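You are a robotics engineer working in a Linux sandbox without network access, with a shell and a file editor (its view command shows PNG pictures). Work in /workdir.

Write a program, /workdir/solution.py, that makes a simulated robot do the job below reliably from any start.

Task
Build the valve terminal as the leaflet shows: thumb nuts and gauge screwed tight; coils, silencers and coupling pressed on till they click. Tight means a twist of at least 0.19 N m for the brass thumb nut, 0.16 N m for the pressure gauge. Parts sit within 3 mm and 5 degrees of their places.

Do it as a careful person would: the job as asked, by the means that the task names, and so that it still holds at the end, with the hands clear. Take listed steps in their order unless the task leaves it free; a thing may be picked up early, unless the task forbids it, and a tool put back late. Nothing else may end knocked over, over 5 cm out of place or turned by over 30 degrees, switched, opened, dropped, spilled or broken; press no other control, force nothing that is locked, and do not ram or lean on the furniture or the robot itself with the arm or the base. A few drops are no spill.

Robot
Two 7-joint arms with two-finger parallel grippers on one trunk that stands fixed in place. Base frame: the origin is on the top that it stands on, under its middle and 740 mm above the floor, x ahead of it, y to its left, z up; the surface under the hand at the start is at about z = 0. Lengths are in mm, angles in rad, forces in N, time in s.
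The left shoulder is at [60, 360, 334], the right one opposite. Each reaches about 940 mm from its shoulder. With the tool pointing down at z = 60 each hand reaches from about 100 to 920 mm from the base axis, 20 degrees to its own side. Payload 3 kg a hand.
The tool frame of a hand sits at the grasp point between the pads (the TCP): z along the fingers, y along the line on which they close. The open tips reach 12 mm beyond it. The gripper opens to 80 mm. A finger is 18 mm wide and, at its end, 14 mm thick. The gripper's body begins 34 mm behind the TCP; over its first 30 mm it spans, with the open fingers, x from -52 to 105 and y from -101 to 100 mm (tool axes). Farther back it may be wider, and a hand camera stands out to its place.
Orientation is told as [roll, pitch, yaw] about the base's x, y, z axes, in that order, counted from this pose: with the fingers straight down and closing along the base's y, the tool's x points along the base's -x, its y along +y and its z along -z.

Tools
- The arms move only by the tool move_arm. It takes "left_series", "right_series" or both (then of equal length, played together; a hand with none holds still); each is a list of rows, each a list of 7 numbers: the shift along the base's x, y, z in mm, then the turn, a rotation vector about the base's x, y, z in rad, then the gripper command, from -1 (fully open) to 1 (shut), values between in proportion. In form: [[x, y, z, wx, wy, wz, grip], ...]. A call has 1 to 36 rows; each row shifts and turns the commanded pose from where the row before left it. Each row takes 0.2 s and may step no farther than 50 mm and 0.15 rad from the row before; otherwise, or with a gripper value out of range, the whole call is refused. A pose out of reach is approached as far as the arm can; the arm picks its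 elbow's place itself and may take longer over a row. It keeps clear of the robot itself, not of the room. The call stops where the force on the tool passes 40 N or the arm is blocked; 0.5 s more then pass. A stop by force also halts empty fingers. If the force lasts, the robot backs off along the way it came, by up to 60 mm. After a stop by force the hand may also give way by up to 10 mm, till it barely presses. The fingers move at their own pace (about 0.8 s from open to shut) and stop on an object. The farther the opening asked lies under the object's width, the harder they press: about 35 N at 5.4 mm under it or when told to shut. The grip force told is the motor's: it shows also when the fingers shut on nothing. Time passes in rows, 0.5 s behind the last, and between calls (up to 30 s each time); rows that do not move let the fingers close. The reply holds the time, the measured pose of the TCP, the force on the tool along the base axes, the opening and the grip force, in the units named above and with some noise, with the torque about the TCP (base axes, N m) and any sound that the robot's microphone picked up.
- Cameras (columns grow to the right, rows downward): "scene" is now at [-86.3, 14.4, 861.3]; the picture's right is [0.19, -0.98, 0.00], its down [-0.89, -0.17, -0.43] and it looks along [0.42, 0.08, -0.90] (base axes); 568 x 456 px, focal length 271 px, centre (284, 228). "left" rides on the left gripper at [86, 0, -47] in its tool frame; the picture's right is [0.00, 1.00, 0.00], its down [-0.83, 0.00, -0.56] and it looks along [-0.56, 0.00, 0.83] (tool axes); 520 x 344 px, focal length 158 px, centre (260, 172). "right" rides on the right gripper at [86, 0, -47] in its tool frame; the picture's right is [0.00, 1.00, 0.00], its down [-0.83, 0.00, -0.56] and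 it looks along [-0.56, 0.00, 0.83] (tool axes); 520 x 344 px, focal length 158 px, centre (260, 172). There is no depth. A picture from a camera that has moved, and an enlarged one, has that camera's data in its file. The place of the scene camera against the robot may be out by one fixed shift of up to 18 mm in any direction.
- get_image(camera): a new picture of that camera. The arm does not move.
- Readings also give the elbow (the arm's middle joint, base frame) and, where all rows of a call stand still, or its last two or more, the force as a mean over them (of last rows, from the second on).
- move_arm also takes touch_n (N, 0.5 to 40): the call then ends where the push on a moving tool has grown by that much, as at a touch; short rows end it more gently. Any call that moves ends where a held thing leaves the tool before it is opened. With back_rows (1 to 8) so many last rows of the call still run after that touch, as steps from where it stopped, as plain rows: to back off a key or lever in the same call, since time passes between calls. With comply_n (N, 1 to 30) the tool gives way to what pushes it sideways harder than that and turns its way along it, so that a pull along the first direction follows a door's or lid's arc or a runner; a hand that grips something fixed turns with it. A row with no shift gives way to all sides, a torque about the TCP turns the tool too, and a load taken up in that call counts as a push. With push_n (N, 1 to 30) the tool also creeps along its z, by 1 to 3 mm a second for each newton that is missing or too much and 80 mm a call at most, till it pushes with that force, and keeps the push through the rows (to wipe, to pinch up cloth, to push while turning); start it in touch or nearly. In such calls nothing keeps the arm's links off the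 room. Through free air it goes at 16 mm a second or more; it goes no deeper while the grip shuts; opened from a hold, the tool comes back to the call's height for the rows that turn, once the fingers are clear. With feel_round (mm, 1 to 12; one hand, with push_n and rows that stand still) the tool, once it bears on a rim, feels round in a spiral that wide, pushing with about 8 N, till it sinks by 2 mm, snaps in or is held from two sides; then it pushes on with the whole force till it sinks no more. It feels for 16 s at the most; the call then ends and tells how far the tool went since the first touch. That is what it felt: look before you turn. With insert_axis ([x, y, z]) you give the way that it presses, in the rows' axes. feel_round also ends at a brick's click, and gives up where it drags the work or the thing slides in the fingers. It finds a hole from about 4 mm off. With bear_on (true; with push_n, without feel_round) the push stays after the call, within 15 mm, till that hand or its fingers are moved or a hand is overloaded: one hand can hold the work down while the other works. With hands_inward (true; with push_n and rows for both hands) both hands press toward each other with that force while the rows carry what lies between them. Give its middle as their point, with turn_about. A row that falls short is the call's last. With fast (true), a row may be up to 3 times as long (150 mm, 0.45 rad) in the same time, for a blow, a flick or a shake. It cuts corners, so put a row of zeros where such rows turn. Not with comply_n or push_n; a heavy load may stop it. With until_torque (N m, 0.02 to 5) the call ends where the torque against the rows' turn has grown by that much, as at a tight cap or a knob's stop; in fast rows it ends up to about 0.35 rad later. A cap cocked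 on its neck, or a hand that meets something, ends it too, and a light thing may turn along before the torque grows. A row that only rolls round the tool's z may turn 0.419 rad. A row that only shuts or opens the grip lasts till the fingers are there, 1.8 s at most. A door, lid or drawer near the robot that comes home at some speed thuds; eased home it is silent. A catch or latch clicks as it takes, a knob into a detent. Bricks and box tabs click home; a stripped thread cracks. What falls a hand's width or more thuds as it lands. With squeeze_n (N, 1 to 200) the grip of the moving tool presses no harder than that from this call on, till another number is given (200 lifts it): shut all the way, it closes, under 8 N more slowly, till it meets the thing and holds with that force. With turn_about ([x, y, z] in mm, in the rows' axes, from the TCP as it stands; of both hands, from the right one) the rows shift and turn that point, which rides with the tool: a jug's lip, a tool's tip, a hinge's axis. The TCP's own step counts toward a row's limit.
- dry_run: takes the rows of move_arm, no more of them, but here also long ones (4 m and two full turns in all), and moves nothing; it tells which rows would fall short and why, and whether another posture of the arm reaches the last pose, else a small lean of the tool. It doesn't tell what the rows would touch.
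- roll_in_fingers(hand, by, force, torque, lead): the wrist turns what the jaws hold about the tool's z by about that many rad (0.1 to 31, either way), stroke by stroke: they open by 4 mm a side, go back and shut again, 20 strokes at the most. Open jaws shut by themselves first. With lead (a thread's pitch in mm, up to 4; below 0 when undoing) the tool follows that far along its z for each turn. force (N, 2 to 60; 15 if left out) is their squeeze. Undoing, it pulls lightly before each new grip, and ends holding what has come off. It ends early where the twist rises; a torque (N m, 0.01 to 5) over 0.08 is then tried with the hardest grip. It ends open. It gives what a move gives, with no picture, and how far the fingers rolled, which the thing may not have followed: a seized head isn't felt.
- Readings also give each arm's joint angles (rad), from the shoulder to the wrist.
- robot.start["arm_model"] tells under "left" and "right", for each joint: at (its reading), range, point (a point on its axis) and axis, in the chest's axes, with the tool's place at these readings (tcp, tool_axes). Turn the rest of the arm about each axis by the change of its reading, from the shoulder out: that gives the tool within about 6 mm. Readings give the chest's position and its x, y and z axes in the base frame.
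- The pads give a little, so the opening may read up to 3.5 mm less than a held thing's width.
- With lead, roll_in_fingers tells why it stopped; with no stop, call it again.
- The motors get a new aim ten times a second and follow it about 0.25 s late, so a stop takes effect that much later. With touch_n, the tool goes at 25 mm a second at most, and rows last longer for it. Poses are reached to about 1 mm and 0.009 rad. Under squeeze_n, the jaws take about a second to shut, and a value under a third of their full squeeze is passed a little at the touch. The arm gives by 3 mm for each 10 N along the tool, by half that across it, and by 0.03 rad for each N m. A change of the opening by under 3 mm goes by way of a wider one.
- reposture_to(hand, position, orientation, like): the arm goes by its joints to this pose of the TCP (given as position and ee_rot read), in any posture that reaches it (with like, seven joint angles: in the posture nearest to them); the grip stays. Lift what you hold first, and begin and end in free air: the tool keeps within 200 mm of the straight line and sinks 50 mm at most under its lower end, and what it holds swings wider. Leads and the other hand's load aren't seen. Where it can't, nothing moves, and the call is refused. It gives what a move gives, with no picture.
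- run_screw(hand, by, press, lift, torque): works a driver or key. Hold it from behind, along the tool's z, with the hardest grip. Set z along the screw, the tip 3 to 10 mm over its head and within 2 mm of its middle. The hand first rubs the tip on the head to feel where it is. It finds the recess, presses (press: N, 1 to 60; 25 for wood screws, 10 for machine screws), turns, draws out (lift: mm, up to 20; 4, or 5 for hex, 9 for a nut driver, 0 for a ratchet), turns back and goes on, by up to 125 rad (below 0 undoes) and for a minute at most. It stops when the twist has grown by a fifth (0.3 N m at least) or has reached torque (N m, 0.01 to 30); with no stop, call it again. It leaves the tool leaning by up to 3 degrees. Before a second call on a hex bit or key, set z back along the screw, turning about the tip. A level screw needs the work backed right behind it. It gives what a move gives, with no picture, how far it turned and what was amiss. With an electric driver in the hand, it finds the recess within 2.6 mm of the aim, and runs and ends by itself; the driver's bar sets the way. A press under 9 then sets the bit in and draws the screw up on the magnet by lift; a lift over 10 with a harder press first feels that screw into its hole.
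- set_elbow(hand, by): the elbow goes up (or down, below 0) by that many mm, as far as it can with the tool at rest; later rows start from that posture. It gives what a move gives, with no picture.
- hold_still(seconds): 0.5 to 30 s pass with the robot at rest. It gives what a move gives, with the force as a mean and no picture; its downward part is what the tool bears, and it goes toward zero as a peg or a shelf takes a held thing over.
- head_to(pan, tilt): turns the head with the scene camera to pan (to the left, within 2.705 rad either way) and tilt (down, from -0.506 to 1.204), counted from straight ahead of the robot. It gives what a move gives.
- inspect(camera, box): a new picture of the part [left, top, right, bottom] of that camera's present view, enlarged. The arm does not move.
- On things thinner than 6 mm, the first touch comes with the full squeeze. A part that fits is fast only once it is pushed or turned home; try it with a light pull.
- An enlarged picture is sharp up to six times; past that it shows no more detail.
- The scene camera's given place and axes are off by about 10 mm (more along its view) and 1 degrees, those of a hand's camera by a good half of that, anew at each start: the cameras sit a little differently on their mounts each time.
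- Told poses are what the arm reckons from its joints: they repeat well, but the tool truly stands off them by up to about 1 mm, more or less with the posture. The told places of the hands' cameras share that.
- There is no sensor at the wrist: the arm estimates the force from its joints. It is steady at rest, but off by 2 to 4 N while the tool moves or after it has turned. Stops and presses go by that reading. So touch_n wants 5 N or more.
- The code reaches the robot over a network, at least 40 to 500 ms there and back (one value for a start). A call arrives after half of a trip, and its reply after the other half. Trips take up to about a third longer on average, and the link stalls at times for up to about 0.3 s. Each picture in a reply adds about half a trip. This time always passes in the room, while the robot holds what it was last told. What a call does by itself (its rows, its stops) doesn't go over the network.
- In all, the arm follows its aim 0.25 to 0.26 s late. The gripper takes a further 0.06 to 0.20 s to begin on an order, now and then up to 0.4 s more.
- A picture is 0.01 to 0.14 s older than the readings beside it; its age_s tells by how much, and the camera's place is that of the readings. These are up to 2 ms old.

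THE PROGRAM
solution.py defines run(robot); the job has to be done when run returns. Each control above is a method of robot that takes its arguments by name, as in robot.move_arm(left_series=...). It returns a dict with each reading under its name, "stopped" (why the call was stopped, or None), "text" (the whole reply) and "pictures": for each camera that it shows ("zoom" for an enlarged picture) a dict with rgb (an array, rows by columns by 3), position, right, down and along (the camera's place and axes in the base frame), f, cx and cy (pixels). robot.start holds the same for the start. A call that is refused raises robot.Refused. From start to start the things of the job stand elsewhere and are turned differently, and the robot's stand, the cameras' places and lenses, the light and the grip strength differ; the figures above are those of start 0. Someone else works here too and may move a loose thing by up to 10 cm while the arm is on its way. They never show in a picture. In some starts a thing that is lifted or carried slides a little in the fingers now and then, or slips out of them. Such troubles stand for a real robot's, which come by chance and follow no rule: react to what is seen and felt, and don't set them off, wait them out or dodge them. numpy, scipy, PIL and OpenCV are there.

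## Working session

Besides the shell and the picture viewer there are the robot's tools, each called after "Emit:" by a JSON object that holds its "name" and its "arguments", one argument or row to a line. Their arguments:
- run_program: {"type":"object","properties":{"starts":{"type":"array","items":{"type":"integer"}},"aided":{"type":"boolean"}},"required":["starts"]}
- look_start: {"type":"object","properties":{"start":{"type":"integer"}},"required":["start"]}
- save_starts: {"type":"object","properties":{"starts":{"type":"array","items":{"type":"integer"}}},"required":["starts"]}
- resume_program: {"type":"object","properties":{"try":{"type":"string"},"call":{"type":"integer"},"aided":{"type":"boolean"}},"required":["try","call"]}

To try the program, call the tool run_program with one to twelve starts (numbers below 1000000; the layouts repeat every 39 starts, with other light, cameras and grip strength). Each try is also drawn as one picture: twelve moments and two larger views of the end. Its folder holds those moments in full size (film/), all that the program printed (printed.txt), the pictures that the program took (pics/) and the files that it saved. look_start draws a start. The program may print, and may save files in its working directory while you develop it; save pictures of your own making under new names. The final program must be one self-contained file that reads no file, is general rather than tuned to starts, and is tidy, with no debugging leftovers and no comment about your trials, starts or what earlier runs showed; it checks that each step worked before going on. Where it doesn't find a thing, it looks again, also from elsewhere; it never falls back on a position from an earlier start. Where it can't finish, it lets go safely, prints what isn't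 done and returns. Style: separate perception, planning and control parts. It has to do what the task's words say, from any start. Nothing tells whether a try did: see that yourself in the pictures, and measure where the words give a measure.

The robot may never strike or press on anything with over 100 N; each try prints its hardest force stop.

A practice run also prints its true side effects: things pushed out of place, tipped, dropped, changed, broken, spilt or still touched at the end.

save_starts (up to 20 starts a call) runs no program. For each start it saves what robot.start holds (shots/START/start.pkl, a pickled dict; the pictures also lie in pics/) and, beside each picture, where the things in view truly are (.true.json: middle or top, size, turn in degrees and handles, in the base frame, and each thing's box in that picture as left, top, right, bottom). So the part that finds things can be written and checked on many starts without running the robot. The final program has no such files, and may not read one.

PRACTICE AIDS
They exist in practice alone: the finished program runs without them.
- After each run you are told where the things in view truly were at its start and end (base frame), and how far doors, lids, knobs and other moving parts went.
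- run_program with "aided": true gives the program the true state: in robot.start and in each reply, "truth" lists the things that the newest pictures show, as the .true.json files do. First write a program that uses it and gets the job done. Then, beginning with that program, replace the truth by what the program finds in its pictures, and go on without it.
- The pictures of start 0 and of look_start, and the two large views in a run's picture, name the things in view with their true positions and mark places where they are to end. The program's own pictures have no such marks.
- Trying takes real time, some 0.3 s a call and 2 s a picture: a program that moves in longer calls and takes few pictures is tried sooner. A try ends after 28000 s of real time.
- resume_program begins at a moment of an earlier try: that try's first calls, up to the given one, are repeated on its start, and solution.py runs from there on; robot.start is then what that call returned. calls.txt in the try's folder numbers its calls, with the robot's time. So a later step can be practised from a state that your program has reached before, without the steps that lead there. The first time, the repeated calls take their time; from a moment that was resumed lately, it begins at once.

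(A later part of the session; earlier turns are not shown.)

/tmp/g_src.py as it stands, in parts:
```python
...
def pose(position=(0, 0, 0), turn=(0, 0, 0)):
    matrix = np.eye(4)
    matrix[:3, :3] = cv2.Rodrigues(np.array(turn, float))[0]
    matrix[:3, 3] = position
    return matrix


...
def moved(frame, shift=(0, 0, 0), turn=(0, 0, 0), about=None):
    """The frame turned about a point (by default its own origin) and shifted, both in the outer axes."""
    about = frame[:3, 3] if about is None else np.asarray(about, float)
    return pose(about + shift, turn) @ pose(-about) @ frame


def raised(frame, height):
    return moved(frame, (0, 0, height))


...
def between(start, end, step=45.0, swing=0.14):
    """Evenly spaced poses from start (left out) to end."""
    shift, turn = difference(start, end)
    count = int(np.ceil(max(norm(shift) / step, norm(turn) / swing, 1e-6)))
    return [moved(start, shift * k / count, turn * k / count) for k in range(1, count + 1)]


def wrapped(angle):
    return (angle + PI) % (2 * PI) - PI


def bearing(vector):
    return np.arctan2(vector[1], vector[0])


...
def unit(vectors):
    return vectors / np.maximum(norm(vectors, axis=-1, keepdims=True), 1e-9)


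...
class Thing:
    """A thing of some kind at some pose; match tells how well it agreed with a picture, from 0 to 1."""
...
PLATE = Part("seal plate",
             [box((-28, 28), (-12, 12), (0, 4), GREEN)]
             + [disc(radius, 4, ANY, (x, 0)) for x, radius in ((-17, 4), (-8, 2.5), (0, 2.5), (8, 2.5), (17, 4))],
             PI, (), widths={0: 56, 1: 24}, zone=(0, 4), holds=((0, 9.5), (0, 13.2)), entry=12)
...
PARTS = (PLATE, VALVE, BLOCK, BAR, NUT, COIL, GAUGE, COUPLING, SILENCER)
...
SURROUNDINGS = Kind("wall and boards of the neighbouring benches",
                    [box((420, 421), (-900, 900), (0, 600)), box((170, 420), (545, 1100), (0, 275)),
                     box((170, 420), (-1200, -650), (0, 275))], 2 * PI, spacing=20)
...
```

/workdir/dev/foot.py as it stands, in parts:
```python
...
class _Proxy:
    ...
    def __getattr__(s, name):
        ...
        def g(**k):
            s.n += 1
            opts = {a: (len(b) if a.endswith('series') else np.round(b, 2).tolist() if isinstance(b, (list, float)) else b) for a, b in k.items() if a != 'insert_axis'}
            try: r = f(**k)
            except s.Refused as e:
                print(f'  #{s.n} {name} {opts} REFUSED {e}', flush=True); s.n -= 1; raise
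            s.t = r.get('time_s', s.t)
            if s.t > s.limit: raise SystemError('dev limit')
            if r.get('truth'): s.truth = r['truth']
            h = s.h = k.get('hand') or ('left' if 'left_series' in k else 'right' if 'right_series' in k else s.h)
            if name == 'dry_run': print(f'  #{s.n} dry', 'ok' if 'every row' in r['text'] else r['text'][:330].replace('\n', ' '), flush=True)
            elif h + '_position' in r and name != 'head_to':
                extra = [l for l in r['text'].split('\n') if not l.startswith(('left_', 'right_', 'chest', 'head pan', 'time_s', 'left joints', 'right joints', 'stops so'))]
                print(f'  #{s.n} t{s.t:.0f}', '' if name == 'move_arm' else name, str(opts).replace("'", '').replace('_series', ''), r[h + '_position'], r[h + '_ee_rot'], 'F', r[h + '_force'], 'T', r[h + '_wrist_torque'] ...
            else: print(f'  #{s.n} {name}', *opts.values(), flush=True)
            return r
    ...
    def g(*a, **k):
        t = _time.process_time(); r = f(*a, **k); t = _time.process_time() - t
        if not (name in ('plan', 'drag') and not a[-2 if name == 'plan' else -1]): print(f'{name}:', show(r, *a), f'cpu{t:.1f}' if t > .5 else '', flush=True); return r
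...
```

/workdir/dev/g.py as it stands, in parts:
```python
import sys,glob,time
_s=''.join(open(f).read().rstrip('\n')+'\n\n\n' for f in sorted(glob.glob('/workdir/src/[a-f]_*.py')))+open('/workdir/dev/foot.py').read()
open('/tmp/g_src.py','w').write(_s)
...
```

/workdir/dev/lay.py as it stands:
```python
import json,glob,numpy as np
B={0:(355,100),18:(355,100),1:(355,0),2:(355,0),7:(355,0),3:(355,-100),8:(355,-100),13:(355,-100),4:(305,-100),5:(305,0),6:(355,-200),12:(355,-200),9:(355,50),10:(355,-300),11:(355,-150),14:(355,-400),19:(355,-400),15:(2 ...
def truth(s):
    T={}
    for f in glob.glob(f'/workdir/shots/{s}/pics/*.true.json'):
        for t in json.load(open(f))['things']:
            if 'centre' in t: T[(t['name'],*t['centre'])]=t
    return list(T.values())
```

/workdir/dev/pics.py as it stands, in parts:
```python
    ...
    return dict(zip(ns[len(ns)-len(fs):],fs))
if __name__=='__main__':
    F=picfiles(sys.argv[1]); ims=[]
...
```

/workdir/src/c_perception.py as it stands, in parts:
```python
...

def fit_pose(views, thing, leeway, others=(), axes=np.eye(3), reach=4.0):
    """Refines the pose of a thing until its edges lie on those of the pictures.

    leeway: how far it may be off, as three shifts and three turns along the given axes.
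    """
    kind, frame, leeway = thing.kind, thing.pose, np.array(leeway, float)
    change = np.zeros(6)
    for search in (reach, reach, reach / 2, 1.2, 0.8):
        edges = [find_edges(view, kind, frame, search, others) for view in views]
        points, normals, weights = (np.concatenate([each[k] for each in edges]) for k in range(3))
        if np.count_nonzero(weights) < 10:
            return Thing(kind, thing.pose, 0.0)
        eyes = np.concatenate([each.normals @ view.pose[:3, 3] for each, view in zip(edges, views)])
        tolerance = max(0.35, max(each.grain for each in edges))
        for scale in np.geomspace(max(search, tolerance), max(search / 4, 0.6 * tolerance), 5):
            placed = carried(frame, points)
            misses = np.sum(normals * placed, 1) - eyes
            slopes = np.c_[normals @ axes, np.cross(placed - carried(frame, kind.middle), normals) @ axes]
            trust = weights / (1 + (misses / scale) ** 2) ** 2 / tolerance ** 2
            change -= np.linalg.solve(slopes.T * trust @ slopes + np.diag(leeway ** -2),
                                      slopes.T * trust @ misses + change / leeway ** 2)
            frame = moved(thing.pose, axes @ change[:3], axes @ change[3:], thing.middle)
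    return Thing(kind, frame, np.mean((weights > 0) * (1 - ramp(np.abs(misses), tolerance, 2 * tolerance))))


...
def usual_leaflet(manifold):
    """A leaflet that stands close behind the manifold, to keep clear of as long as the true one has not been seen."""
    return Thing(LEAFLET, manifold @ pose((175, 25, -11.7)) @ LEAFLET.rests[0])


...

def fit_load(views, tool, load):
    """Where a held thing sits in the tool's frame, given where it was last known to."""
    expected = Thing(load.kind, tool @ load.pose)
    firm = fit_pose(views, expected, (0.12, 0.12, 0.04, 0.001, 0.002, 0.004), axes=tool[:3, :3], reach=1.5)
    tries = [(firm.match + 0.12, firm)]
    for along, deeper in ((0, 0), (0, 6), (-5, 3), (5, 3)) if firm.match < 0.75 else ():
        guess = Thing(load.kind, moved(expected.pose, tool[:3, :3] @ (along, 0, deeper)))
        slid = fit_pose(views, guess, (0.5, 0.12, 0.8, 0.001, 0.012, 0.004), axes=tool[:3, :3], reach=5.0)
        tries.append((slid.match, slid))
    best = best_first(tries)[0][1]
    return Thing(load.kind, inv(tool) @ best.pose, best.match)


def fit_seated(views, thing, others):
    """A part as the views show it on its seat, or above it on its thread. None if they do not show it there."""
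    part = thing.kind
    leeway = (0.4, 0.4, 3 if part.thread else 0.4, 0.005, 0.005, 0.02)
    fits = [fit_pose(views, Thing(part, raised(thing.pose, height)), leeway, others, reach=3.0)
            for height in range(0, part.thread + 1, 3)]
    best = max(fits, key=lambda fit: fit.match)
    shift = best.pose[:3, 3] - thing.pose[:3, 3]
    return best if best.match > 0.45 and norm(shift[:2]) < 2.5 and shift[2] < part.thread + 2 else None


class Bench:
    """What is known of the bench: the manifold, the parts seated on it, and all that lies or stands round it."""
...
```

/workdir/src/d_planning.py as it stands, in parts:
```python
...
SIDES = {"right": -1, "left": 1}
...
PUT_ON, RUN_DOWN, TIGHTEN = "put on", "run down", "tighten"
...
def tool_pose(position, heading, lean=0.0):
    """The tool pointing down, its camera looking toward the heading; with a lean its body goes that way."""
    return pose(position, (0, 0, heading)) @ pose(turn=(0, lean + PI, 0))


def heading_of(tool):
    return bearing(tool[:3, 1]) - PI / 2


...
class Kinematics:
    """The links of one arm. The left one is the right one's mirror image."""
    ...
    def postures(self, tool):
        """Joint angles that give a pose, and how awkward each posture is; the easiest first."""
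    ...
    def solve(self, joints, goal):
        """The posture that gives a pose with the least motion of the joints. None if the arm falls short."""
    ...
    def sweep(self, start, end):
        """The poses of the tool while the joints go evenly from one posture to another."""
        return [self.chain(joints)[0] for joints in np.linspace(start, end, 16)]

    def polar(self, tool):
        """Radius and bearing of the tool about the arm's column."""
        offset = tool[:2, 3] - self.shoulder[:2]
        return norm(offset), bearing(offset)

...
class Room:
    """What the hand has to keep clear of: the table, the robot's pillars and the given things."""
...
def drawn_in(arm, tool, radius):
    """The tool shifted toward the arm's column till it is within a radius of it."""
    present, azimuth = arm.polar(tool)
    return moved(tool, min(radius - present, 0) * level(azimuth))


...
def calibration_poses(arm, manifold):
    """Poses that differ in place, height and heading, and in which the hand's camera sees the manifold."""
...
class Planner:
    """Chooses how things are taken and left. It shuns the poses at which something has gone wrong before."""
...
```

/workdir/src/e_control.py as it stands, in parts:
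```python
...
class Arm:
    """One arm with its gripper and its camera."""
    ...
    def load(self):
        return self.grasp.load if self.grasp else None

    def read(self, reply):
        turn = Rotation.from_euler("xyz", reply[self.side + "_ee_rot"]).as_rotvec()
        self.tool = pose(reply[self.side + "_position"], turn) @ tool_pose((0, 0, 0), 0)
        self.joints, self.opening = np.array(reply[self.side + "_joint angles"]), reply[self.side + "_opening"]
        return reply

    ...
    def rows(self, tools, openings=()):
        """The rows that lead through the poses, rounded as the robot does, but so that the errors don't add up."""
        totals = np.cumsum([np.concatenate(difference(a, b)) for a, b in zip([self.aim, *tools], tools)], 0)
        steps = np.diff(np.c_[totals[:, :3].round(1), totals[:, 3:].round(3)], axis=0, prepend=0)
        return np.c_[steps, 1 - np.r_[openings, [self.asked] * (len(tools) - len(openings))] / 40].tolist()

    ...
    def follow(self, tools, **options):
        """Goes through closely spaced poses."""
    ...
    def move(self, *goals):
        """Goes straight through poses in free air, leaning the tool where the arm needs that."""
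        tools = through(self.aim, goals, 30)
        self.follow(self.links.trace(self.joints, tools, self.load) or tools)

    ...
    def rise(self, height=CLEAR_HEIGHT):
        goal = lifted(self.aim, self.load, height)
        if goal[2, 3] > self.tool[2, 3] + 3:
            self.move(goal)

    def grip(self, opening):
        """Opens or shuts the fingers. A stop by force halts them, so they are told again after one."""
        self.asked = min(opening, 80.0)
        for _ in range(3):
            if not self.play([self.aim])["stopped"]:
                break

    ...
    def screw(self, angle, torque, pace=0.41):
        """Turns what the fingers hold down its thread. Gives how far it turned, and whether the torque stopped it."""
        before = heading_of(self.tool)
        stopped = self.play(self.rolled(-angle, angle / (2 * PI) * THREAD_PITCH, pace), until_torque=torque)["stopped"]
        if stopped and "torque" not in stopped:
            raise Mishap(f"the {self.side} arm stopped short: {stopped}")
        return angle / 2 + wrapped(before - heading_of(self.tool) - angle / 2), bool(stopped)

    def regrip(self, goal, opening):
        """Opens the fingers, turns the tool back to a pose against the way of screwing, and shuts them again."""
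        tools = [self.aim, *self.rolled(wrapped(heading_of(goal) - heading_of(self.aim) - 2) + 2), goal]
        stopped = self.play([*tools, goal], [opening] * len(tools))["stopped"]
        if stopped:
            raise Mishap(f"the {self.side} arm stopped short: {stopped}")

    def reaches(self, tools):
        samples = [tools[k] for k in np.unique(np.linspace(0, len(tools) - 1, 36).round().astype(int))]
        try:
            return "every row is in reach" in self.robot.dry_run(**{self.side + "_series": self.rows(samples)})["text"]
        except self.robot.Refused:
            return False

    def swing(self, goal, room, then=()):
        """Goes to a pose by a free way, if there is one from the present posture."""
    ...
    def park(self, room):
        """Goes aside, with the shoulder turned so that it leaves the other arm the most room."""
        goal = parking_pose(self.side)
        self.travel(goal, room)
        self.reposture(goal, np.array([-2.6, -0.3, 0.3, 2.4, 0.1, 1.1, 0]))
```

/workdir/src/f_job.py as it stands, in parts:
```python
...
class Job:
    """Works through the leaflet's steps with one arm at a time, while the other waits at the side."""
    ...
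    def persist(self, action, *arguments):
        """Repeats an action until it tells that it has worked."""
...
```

```bash
cd /workdir/dev && cat > k.py <<'E'
"""kinematic dry test: python k.py layouts..."""
import sys,glob,time,pickle,collections
_s=''.join(open(f).read().rstrip('\n')+'\n\n\n' for f in sorted(glob.glob('/workdir/src/[a-f]_*.py')))
open('/tmp/k_src.py','w').write(_s); exec(compile(_s,'/tmp/k_src.py','exec'))
import lay
def _t(T): return f'[{T[0,3]:.0f},{T[1,3]:.0f},{T[2,3]:.0f} h{np.degrees(wrapped(heading_of(T))):.0f} l{-np.degrees(np.arctan2(T[2,0],-T[2,2])):.0f}]'
class Fake:
    class Refused(Exception): pass
    def __init__(s,n):
        s.start=pickle.load(open(f'/workdir/shots/{n}/start.pkl','rb')); s.K={h:Kinematics(h) for h in SIDES}
        s.q={h:np.array(s.start[h+'_joint angles']) for h in SIDES}; s.o={h:80. for h in SIDES}; s.t=0; s.c=collections.Counter()
        s.T={h:pose(s.start[h+'_position'],Rotation.from_euler('xyz',s.start[h+'_ee_rot']).as_rotvec())@tool_pose((0,0,0),0) for h in SIDES}; s.w=0
    def reply(s,text=''):
        r={'stopped':None,'text':text}
        for h in SIDES:
            T=s.T[h]; r.update({h+'_position':T[:3,3].tolist(),h+'_ee_rot':Rotation.from_matrix((T@tool_pose((0,0,0),0))[:3,:3]).as_euler('xyz'),h+'_joint angles':s.q[h],h+'_opening':s.o[h]})
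        return r
    def go(s,h,rows):
        q,T=s.q[h],s.T[h]
        for r in rows:
            for G in between(T,moved(T,r[:3],r[3:6])):
                n=s.K[h].solve(q,G)
                if n is None: return q,T,False
                q,T=n,G
        return q,T,True
    def move_arm(s,**k):
        h='left' if 'left_series' in k else 'right'; rows=k[h+'_series']
        assert len(rows)<=36 and max(norm(r[:3]) for r in rows)<=50
        s.q[h],s.T[h],ok=s.go(h,rows); s.o[h]=(1-rows[-1][6])*40 or s.w; s.t+=.2*len(rows)+.7
        return s.reply()
    def dry_run(s,**k):
        h='left' if 'left_series' in k else 'right'
        return s.reply('every row is in reach' if s.go(h,k[h+'_series'])[2] else 'no')
    def reposture_to(s,hand,position,orientation,like):
        G=pose(position,Rotation.from_euler('xyz',orientation).as_rotvec())@tool_pose((0,0,0),0)
        Q=s.K[hand].postures(G)[0]
        if not len(Q): raise s.Refused()
        q=Q[np.argmin(norm(Q-like,axis=1))]; a,b=s.T[hand][:3,3],G[:3,3]; sw=np.array([t[:3,3] for t in s.K[hand].sweep(s.q[hand],q)])
        d=unit(b-a); off=sw-a; off=off-np.clip(off@d,0,norm(b-a))[:,None]*d
        if norm(off,axis=1).max()>200 or sw[:,2].min()<min(a[2],b[2])-50: s.c['refused']+=1; raise s.Refused()
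        s.q[hand],s.T[hand]=q,G; s.t+=4; s.c['rep']+=1
        return s.reply()
def test(n,V=False):
    R=Fake(n); j=Job(R); M=pose((*lay.B[n],0)); t0=time.process_time()
    for arm in j.arms.values():
        arm.rise(308); arm.move(drawn_in(arm.links,arm.aim,420)); arm.park(Room([]))
    room=Room([Thing(SURROUNDINGS,M),usual_leaflet(M)]); cal={}
    for arm in sorted(j.arms.values(),key=lambda a:a.links.polar(M)[0]):
        cal[arm.side]=sum(arm.swing(t,room) for t in calibration_poses(arm.links,M)); arm.park(room)
    j.bench=b=Bench({h:M for h in cal if cal[h]>=3}); j.planner=Planner(b); b.fixed.append(usual_leaflet(M))
    for t in lay.truth(n):
        k=next((p for p in PARTS if p.name.split()[-1]==t['name'].split()[-1]),None)
        if k and not any(norm(o.middle[:2]-t['centre'][:2])<8 for o in b.loose):
            P=pose((*t['centre'][:2],10*(k is PLATE)),(0,0,np.radians(t['yaw']+90)))
            if t['tilt']>30: P=P@k.rests[1]
            b.loose.append(Thing(k,P))
    Arm.look=lambda *a,**k:[]
    def stock(s,v,p,close=False):
        f=[t for t in s.loose if norm(t.middle[:2]-p.mean(0)[:2])<100]
        for t in f: t.match=1
        return f
    Bench.take_stock=stock
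    G=globals(); G['fit_pose']=lambda v,t,*a,**k:Thing(t.kind,t.pose); G['fit_load']=lambda v,t,l:l; G['fit_seated']=lambda v,t,o:t
    def take(s,g): R.w=g.width; s.grip(0); s.grasp=g
    Arm.take=take
    Job.insert=lambda s,step:s.arm.follow([raised(s.arm.aim,step.part.thread-step.part.entry-5)])
    Job.run_down=lambda s,step,st,gap:(s.arm.screw(st.angle,1),s.arm.regrip(st.tool,st.opening)); Job.tighten=lambda *a:True
    Job.search=lambda s:iter([0])
    def sd(s,f=Job.set_down):
        R.c['setdown']+=1; f(s); t=b.loose[-1]; r=min(t.kind.rests,key=lambda r:norm(r[2,:3]-t.pose[2,:3]))
        A=t.pose@inv(r); b.loose[-1]=Thing(t.kind,pose((*A[:2,3],0),(0,0,bearing(A[:3,0])))@r)
    j.set_down=lambda:sd(j)
    worst=(0,'')
    for work,step in j.agenda:
        if work==PUT_ON and not any(t.kind is step.part for t in b.loose): continue
        R.w=step.part.widths[1]; t=time.process_time(); side=j.arm and j.arm.side
        try: j.persist(j.put_on,step) if work==PUT_ON else j.persist(j.screw,step,True)
        except LookupError as e:
            print('   FAIL',work,step.part.name,e,[t.middle.round() for t in b.loose if t.kind is step.part]); b.seated.append(Thing(step.part,M@step.seat))
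            if j.arm: j.arm.grasp=None
        worst=max(worst,(round(time.process_time()-t,1),step.part.name)); R.c['swap']+=side!=j.arm.side
        if V: print(work,step.part.name,j.arm.side,_t(j.arm.tool),j.arm.joints.round(1),f'{time.process_time()-t:.1f}')
    j.persist(j.withdraw)
    print(n,lay.B[n],cal,f't{R.t:.0f} cpu{time.process_time()-t0:.0f}',worst,dict(R.c),flush=True)
if __name__=='__main__':
    for n in sys.argv[1:]:
        if n!='v': test(int(n),'v' in sys.argv)
E
export OMP_NUM_THREADS=1 OPENBLAS_NUM_THREADS=1; (timeout 560 python k.py 0 1 2 3 4 5 6 7 8 9 > /tmp/k1.txt 2>&1 &  timeout 560 python k.py 10 11 12 13 14 15 16 17 18 19 > /tmp/k2.txt 2>&1; wait); cat /tmp/k1.txt /tmp/k2.txt | uniq -c | cut -c1-220
```

```text
      2 trying again: the left arm finds no way to [355. 166. 114.]
     10 trying again: there is no place to set the seal plate down
      1    FAIL put on seal plate too many attempts have failed [array([280., 303.,  12.]), array([274., 363.,  12.]), array([277., 408.,  12.])]
      2 trying again: the left arm stopped short: out of reach
     10 trying again: there is no place to set the seal plate down
      1    FAIL put on seal plate too many attempts have failed [array([274., 363.,  12.]), array([277., 408.,  12.])]
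     12 trying again: the left arm stopped short: out of reach
      1    FAIL put on seal plate too many attempts have failed [array([274., 363.,  12.]), array([277., 408.,  12.])]
     12 trying again: the left arm stopped short: out of reach
      1    FAIL put on seal plate too many attempts have failed [array([274., 363.,  12.]), array([277., 408.,  12.])]
     12 trying again: the left arm stopped short: out of reach
      1    FAIL put on solenoid valve too many attempts have failed [array([216.,   9.,  26.]), array([423., 148.,  26.]), array([398., 501.,  26.])]
     12 trying again: the left arm stopped short: out of reach
      1    FAIL put on solenoid valve too many attempts have failed [array([216.,   9.,  26.]), array([423., 148.,  26.]), array([398., 501.,  26.])]
     12 trying again: the left arm stopped short: out of reach
      1    FAIL put on blanking block too many attempts have failed [array([547., 404.,  14.])]
     12 trying again: the left arm stopped short: out of reach
      1    FAIL put on solenoid valve too many attempts have failed [array([216.,   9.,  26.]), array([423., 148.,  26.]), array([398., 501.,  26.])]
     12 trying again: the left arm stopped short: out of reach
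      1    FAIL put on clamp bar too many attempts have failed [array([ 555., -171.,    4.])]
     12 trying again: the left arm stopped short: out of reach
      1    FAIL put on thumb nut too many attempts have failed [array([461.,  31.,   8.]), array([ 379., -118.,    8.])]
     12 trying again: the left arm stopped short: out of reach
      1    FAIL run down thumb nut too many attempts have failed [array([461.,  31.,   8.]), array([ 379., -118.,    8.])]
     12 trying again: the left arm stopped short: out of reach
      1    FAIL put on thumb nut too many attempts have failed [array([461.,  31.,   8.]), array([ 379., -118.,    8.])]
     12 trying again: the left arm stopped short: out of reach
      1    FAIL tighten thumb nut too many attempts have failed [array([461.,  31.,   8.]), array([ 379., -118.,    8.])]
     12 trying again: the left arm stopped short: out of reach
      1    FAIL tighten thumb nut too many attempts have failed [array([461.,  31.,   8.]), array([ 379., -118.,    8.])]
     12 trying again: the left arm stopped short: out of reach
      1    FAIL tighten thumb nut too many attempts have failed [array([461.,  31.,   8.]), array([ 379., -118.,    8.])]
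     12 trying again: the left arm stopped short: out of reach
      1    FAIL put on valve coil too many attempts have failed [array([467., 251.,  13.]), array([190.,  92.,  13.]), array([398., 354.,  13.])]
     12 trying again: the left arm stopped short: out of reach
      1    FAIL put on valve coil too many attempts have failed [array([467., 251.,  13.]), array([190.,  92.,  13.]), array([398., 354.,  13.])]
     12 trying again: the left arm stopped short: out of reach
      1    FAIL put on valve coil too many attempts have failed [array([467., 251.,  13.]), array([190.,  92.,  13.]), array([398., 354.,  13.])]
     12 trying again: the left arm stopped short: out of reach
      1    FAIL put on pressure gauge too many attempts have failed [array([ 150., -127.,   16.])]
     12 trying again: the left arm stopped short: out of reach
      1    FAIL tighten pressure gauge too many attempts have failed [array([ 150., -127.,   16.])]
     12 trying again: the left arm stopped short: out of reach
      1    FAIL put on silencer too many attempts have failed [array([  95., -226.,   22.])]
     12 trying again: the left arm stopped short: out of reach
      1    FAIL put on silencer too many attempts have failed [array([  95., -226.,   22.])]
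     12 trying again: the left arm stopped short: out of reach
      1 Traceback (most recent call last):
      1   File "/workdir/dev/k.py", line 87, in <module>
      1     if n!='v': test(int(n),'v' in sys.argv)
      1                ~~~~^^^^^^^^^^^^^^^^^^^^^^^^
      1   File "/workdir/dev/k.py", line 83, in test
      1     j.persist(j.withdraw)
      1     ~~~~~~~~~^^^^^^^^^^^^
      1   File "/tmp/k_src.py", line 1978, in persist
      1     raise LookupError("too many attempts have failed")
      1 LookupError: too many attempts have failed
```

```bash
cd /workdir/dev && cat > t22.py <<'E'
import k
from k import *
from k import _t
def w(cls,name):
    f=getattr(cls,name)
    def g(s,*a,**kw):
        t=time.process_time()
        try: r=f(s,*a,**kw)
        except Mishap as e: r=e
        print('  ',name,s.side,_t(a[0]) if isinstance(a[0],np.ndarray) else _t(a[0][-1]),'->',r,_t(s.tool),s.joints.round(2),f'{time.process_time()-t:.1f}',flush=True)
        if isinstance(r,Mishap):
            N[0]+=1
            if N[0]>int(sys.argv[2]): raise SystemExit
            raise r
        return r
    setattr(cls,name,g)
N=[0]
for n in ('swing','reposture','move','settle','travel'): w(Arm,n)
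test(int(sys.argv[1]),True)
E
export OMP_NUM_THREADS=1 OPENBLAS_NUM_THREADS=1; (timeout 100 python t22.py 0 3 > /tmp/k1.txt & timeout 100 python t22.py 10 1 > /tmp/k2.txt; wait); tail -n 32 /tmp/k1.txt | cut -c1-200; echo;  tail -n 25 /tmp/k2.txt | cut -c1-200
```

```text
   swing left [311,195,187 h29 l9] -> True [311,195,187 h29 l9] [ 2.83  0.35 -2.54  2.81 -2.29 -0.4  -3.07] 0.0
   swing left [360,365,187 h62 l10] -> True [360,365,187 h62 l10] [ 2.38  0.31 -2.65  2.78 -2.44 -0.36 -2.92] 0.0
   travel left [355,166,114 h-90 l-0] -> the left arm finds no way to [355. 166. 114.] [360,365,187 h62 l10] [ 2.38  0.31 -2.65  2.78 -2.44 -0.36 -2.92] 8.7
trying again: the left arm finds no way to [355. 166. 114.]
   swing left [355,166,114 h-90 l-0] -> False [360,365,187 h62 l10] [ 2.38  0.31 -2.65  2.78 -2.44 -0.36 -2.92] 1.2
   swing left [311,195,186 h26 l10] -> True [311,195,187 h26 l10] [ 2.84  0.35 -2.55  2.81 -2.3  -0.39 -3.11] 0.0
   swing left [311,195,186 h25 l11] -> True [311,195,186 h25 l11] [ 2.84  0.35 -2.55  2.81 -2.3  -0.39 -3.14] 0.0
   swing left [311,195,186 h23 l11] -> True [311,195,186 h23 l11] [ 2.84  0.35 -2.55  2.81 -2.29 -0.39 -3.17] 0.0
   swing left [311,195,186 h21 l12] -> True [311,195,186 h21 l12] [ 2.84  0.35 -2.55  2.81 -2.29 -0.39 -3.2 ] 0.0
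   swing left [360,365,186 h54 l12] -> True [360,365,186 h54 l12] [ 2.4   0.31 -2.66  2.78 -2.45 -0.36 -3.05] 0.0
   travel left [355,166,114 h-90 l-0] -> the left arm finds no way to [355. 166. 114.] [360,365,186 h54 l12] [ 2.4   0.31 -2.66  2.78 -2.45 -0.36 -3.05] 8.7
trying again: the left arm finds no way to [355. 166. 114.]
trying again: there is no place to set the seal plate down
trying again: there is no place to set the seal plate down
trying again: there is no place to set the seal plate down
trying again: there is no place to set the seal plate down
trying again: there is no place to set the seal plate down
trying again: there is no place to set the seal plate down
trying again: there is no place to set the seal plate down
trying again: there is no place to set the seal plate down
trying again: there is no place to set the seal plate down
trying again: there is no place to set the seal plate down
   FAIL put on seal plate too many attempts have failed [array([280., 303.,  12.]), array([274., 363.,  12.]), array([277., 408.,  12.])]
put on seal plate left [360,365,186 h54 l12] [ 2.4  0.3 -2.7  2.8 -2.4 -0.4 -3.1] 24.4
   swing left [280,303,114 h97 l0] -> True [280,303,114 h97 l-0] [ 1.65  0.34 -1.64  2.81 -2.35 -0.48 -2.16] 0.2
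   travel left [280,303,114 h97 l0] -> None [280,303,114 h97 l-0] [ 1.65  0.34 -1.64  2.81 -2.35 -0.48 -2.16] 0.2
   move left [280,303,114 h97 l0] -> None [280,303,34 h97 l-0] [ 0.25  0.24 -0.34  2.89 -1.91 -0.08 -2.76] 0.0
   move left [280,303,34 h97 l0] -> None [280,303,34 h97 l-0] [ 0.25  0.24 -0.34  2.89 -1.91 -0.08 -2.76] 0.0
   settle left [280,303,20 h97 l0] -> None [280,303,20 h97 l-0] [-0.02  0.31 -0.06  2.82 -2.13 -0.02 -2.54] 0.0
   move left [280,303,24 h97 l0] -> the left arm stopped short: out of reach [280,303,35 h97 l-0] [ 0.18  0.24 -0.28  2.88 -1.96 -0.07 -2.72] 0.0
trying again: the left arm stopped short: out of reach
   move left [280,303,114 h97 l0] -> the left arm stopped short: out of reach [280,303,35 h97 l-0] [ 0.18  0.24 -0.28  2.88 -1.96 -0.07 -2.72] 0.0

   move left [355,-234,66 h-90 l0] -> None [355,-234,66 h-90 l0] [-1.46 -0.86  2.49  1.71  0.68  0.81 -0.86] 0.0
   settle left [355,-234,54 h-90 l0] -> None [355,-234,54 h-90 l0] [-1.47 -0.88  2.5   1.7   0.7   0.8  -0.86] 0.0
   move left [355,-234,114 h-90 l0] -> None [355,-234,114 h-90 l0] [-1.42 -0.78  2.44  1.73  0.63  0.88 -0.83] 0.0
put on seal plate left [355,-234,114 h-90 l0] [-1.4 -0.8  2.4  1.7  0.6  0.9 -0.8] 2.4
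   swing left [-246,703,320 h132 l0] -> False [355,-234,114 h-90 l0] [-1.42 -0.78  2.44  1.73  0.63  0.88 -0.83] 0.9
   swing left [-86,678,169 h88 l0] -> False [355,-234,114 h-90 l0] [-1.42 -0.78  2.44  1.73  0.63  0.88 -0.83] 1.1
   swing left [-86,678,169 h88 l0] -> False [355,-234,114 h-90 l0] [-1.42 -0.78  2.44  1.73  0.63  0.88 -0.83] 0.8
   reposture left [-86,678,169 h-125 l-0] -> False [355,-234,114 h-90 l0] [-1.42 -0.78  2.44  1.73  0.63  0.88 -0.83] 0.0
   swing left [-86,678,169 h88 l0] -> False [355,-234,114 h-90 l0] [-1.42 -0.78  2.44  1.73  0.63  0.88 -0.83] 0.8
   reposture left [-86,678,169 h-6 l-0] -> False [355,-234,114 h-90 l0] [-1.42 -0.78  2.44  1.73  0.63  0.88 -0.83] 0.0
   swing left [-86,678,169 h88 l0] -> False [355,-234,114 h-90 l0] [-1.42 -0.78  2.44  1.73  0.63  0.88 -0.83] 0.9
   swing left [-86,678,169 h88 l0] -> False [355,-234,114 h-90 l0] [-1.42 -0.78  2.44  1.73  0.63  0.88 -0.83] 0.8
   reposture left [-86,678,169 h-125 l-0] -> False [355,-234,114 h-90 l0] [-1.42 -0.78  2.44  1.73  0.63  0.88 -0.83] 0.0
   travel left [-246,703,320 h132 l0] -> the left arm finds no way to [-246.  703.  320.] [355,-234,114 h-90 l0] [-1.42 -0.78  2.44  1.73  0.63  0.88 -0.83] 13.1
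trying again: the left arm finds no way to [-246.  703.  320.]
   swing left [-246,703,320 h132 l0] -> False [355,-234,114 h-90 l0] [-1.42 -0.78  2.44  1.73  0.63  0.88 -0.83] 0.9
   swing left [-86,678,169 h88 l0] -> False [355,-234,114 h-90 l0] [-1.42 -0.78  2.44  1.73  0.63  0.88 -0.83] 0.9
   swing left [-86,678,169 h88 l0] -> False [355,-234,114 h-90 l0] [-1.42 -0.78  2.44  1.73  0.63  0.88 -0.83] 0.9
   reposture left [-86,678,169 h-125 l-0] -> False [355,-234,114 h-90 l0] [-1.42 -0.78  2.44  1.73  0.63  0.88 -0.83] 0.0
   swing left [-86,678,169 h88 l0] -> False [355,-234,114 h-90 l0] [-1.42 -0.78  2.44  1.73  0.63  0.88 -0.83] 0.9
   reposture left [-86,678,169 h-6 l-0] -> False [355,-234,114 h-90 l0] [-1.42 -0.78  2.44  1.73  0.63  0.88 -0.83] 0.0
   swing left [-86,678,169 h88 l0] -> False [355,-234,114 h-90 l0] [-1.42 -0.78  2.44  1.73  0.63  0.88 -0.83] 1.0
   swing left [-86,678,169 h88 l0] -> False [355,-234,114 h-90 l0] [-1.42 -0.78  2.44  1.73  0.63  0.88 -0.83] 0.9
   reposture left [-86,678,169 h-125 l-0] -> False [355,-234,114 h-90 l0] [-1.42 -0.78  2.44  1.73  0.63  0.88 -0.83] 0.0
   travel left [-246,703,320 h132 l0] -> the left arm finds no way to [-246.  703.  320.] [355,-234,114 h-90 l0] [-1.42 -0.78  2.44  1.73  0.63  0.88 -0.83] 13.7
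```

```bash
cd /workdir && grep -h -B1 "reposture_to" runs/01[0-8]*/out.txt | grep -v "dry\|^--" | sed 's/F \[[^]]*\] T [-0-9.]* o [0-9.]*//; s/position: //; s/orientation: //; s/hand: //; s/reposture_to/RP/' | cut -c1-250 | awk '!s[$0]++' | head -24; grep -h "reposture_to" runs/01[0-8]*/out.txt | grep -o "REFUSED.*" | sed 's/[0-9]\+/N/g' | sort | uniq -c | cut -c1-300; grep -h " dry " runs/018*/out.txt | grep -v "dry ok" | sed 's/[-0-9.]\+/N/g' | sort | uniq -c | sort -rn | head -8 | cut -c1-340
```

```text
  #90 t123  {right: 7} [269.7, -66.5, 168.8] [0.007, 0.002, -1.684]  q 
  #91 t128 RP {right, [269.41, -67.17, 169.0], [0.0, -0.0, 1.14], like: [1.13, -0.26, -0.2, 2.84, -0.09, 0.55, -0.13]} [269.7, -67.2, 169.2] [0.004, -0.003, 1.142]  q [1.1, -0.3, -0.2, 2.8, -0.1, 0.5, -0.1]
  #96 t130 RP {right, [269.41, -67.17, 169.0], [0.0, -0.0, 1.14], like: [0.63, -0.27, 0.36, 2.84, 0.17, 0.56, -0.32]} [269.6, -66.8, 169.1] [0.006, -0.002, 1.143]  q [0.6, -0.3, 0.3, 2.8, 0.2, 0.6, -0.3]
  #101 t133 RP {right, [269.41, -67.17, 169.0], [0.0, -0.0, 1.14], like: [1.62, -0.33, -0.76, 2.83, -0.4, 0.59, 0.09]} [268.8, -67.2, 169.2] [-0.004, -0.004, 1.14]  q [1.6, -0.3, -0.7, 2.8, -0.4, 0.6, 0.1]
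  #106 t139 RP {right, [269.41, -67.17, 169.0], [0.0, -0.0, 1.14], like: [-0.96, 0.93, 1.76, 2.75, -1.13, 1.05, 0.59]} [268.8, -67.0, 169.3] [0.0, 0.0, 1.143]  q [-1.0, 0.9, 1.8, 2.7, -1.1, 1.0, 0.6]
  #116 t147 RP {right, [269.41, -67.17, 169.0], [0.0, -0.0, -2.0], like: [0.82, -0.25, 0.15, 2.84, 0.07, 0.55, -3.38]} [269.8, -67.1, 169.0] [0.0, -0.001, -2.0]  q [0.8, -0.3, 0.2, 2.8, 0.1, 0.6, -3.4]
  #121 t149 RP {right, [269.41, -67.17, 169.0], [0.0, -0.0, -2.0], like: [1.3, -0.27, -0.39, 2.84, -0.19, 0.56, -3.2]} [269.7, -67.5, 169.2] [0.0, 0.003, -1.995]  q [1.3, -0.3, -0.4, 2.8, -0.2, 0.6, -3.2]
  #126 RP {'hand': 'right', 'position': [269.41, -67.17, 169.0], 'orientation': [0.0, -0.0, -2.0], 'like': [-2.59, 0.27, -2.7, 2.84, 0.22, 0.56, -3.49]} REFUSED it found no way there; nothing moved
  #127 t155 RP {right, [269.41, -67.17, 169.0], [0.0, -0.0, -2.0], like: [-1.0, 0.79, 1.8, 2.76, -1.04, 0.94, -2.61]} [269.6, -66.7, 169.2] [-0.002, 0.0, -1.997]  q [-1.0, 0.8, 1.8, 2.8, -1.1, 1.0, -2.6]
  #137 t162 RP {right, [269.41, -67.17, 169.0], [0.0, -0.0, 1.14], like: [1.13, -0.26, -0.2, 2.84, -0.09, 0.55, -0.13]} [270.0, -67.0, 169.1] [0.002, 0.0, 1.145]  q [1.1, -0.3, -0.2, 2.8, -0.1, 0.6, -0.1]
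  #142 t165 RP {right, [269.41, -67.17, 169.0], [0.0, -0.0, 1.14], like: [0.63, -0.27, 0.36, 2.84, 0.17, 0.56, -0.32]} [270.0, -66.7, 169.2] [0.002, 0.002, 1.145]  q [0.6, -0.3, 0.4, 2.8, 0.2, 0.6, -0.3]
  #147 t168 RP {right, [269.41, -67.17, 169.0], [0.0, -0.0, 1.14], like: [1.62, -0.33, -0.76, 2.83, -0.4, 0.59, 0.09]} [269.7, -66.7, 169.1] [0.002, -0.005, 1.143]  q [1.6, -0.3, -0.7, 2.8, -0.4, 0.6, 0.1]
  #152 t174 RP {right, [269.41, -67.17, 169.0], [0.0, -0.0, 1.14], like: [-0.96, 0.93, 1.76, 2.75, -1.13, 1.05, 0.59]} [269.7, -67.0, 169.3] [0.005, -0.004, 1.147]  q [-1.0, 0.9, 1.8, 2.7, -1.1, 1.0, 0.6]
  #162 t182 RP {right, [269.41, -67.17, 169.0], [0.0, -0.0, -2.0], like: [0.82, -0.25, 0.15, 2.84, 0.07, 0.55, -3.38]} [269.4, -66.9, 169.7] [0.004, 0.0, -1.997]  q [0.8, -0.3, 0.2, 2.8, 0.1, 0.6, -3.4]
  #167 t184 RP {right, [269.41, -67.17, 169.0], [0.0, -0.0, -2.0], like: [1.3, -0.27, -0.39, 2.84, -0.19, 0.56, -3.2]} [269.1, -67.2, 169.4] [0.001, 0.005, -1.998]  q [1.3, -0.3, -0.4, 2.8, -0.2, 0.6, -3.2]
  #172 RP {'hand': 'right', 'position': [269.41, -67.17, 169.0], 'orientation': [0.0, -0.0, -2.0], 'like': [-2.59, 0.27, -2.7, 2.84, 0.22, 0.56, -3.49]} REFUSED it found no way there; nothing moved
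  #173 t190 RP {right, [269.41, -67.17, 169.0], [0.0, -0.0, -2.0], like: [-1.0, 0.79, 1.8, 2.76, -1.04, 0.94, -2.61]} [269.5, -67.6, 169.2] [0.003, 0.002, -2.004]  q [-1.0, 0.8, 1.8, 2.8, -1.1, 1.0, -2.6]
  #180 t192  {right: 1} [269.5, -67.5, 169.2] [0.004, 0.002, -1.995]  q 
  #181 t197 RP {right, [130.6, -713.01, 320.0], [0.0, -0.0, -1.37], like: [-1.39, -0.58, 0.02, 2.66, 0.01, 1.06, -0.01]} [130.1, -712.9, 319.7] [0.002, 0.0, -1.372]  q [-1.4, -0.6, -0.0, 2.7, -0.0, 1.1, 0.0]
  #334 t472  {right: 3} [130.2, -712.4, 320.3] [-0.002, -0.004, -1.372]  q 
  #335 t477 RP {right, [269.41, -67.17, 169.0], [0.0, 0.0, 2.52], like: [1.1, -0.25, -0.16, 2.84, -0.08, 0.55, -1.51]} [269.0, -67.5, 168.7] [0.0, 0.002, 2.52]  q [1.1, -0.3, -0.1, 2.8, -0.1, 0.5, -1.5]
  #340 t479 RP {right, [269.41, -67.17, 169.0], [0.0, 0.0, 2.52], like: [0.54, -0.27, 0.45, 2.84, 0.22, 0.56, -1.73]} [269.2, -66.9, 169.2] [0.0, 0.0, 2.519]  q [0.6, -0.3, 0.4, 2.8, 0.2, 0.6, -1.7]
  #345 t482 RP {right, [269.41, -67.17, 169.0], [0.0, 0.0, 2.52], like: [1.63, -0.33, -0.77, 2.83, -0.41, 0.59, -1.28]} [269.6, -67.0, 169.3] [-0.003, -0.003, 2.518]  q [1.6, -0.3, -0.7, 2.8, -0.4, 0.6, -1.3]
  #350 t487 RP {right, [269.41, -67.17, 169.0], [0.0, 0.0, 2.52], like: [0.0, -0.45, 1.07, 2.81, 0.66, 0.67, -2.03]} [269.6, -66.9, 168.8] [-0.003, -0.001, 2.518]  q [0.0, -0.4, 1.1, 2.8, 0.7, 0.7, -2.0]
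      5 REFUSED it found no way there; nothing moved
     84   #N dry right hand would fall short: row N, N (row N: the arm would meet the other arm; short by N mm and N rad; another posture of the arm reaches the last pose)
     31   #N dry right hand would fall short: row N (row N: the arm would meet the other arm; short by N mm and N rad; another posture of the arm reaches the last pose)
      4   #N dry right hand would fall short: row N, N, N (row N: the arm would meet the other arm; short by N mm and N rad; another posture of the arm reaches the last pose)
      4   #N dry left hand would fall short: row N (row N: the arm would meet the other arm; short by N mm and N rad; another posture of the arm reaches the last pose)
      3   #N dry right hand would fall short: row N, N (row N: the arm would meet the robot's body; short by N mm and N rad; another posture of the arm reaches the last pose)
      2   #N dry right hand would fall short: row N, N, N, N, N, N (row N: the arm would meet the other arm; short by N mm and N rad; another posture of the arm reaches the last pose)
      2   #N dry right hand would fall short: row N, N, N, N (row N: the arm would meet the other arm; short by N mm and N rad; another posture of the arm reaches the last pose)
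      2   #N dry right hand would fall short: row N (row N: the arm would meet the robot's body; short by N mm and N rad; another posture of the arm reaches the last pose)
```

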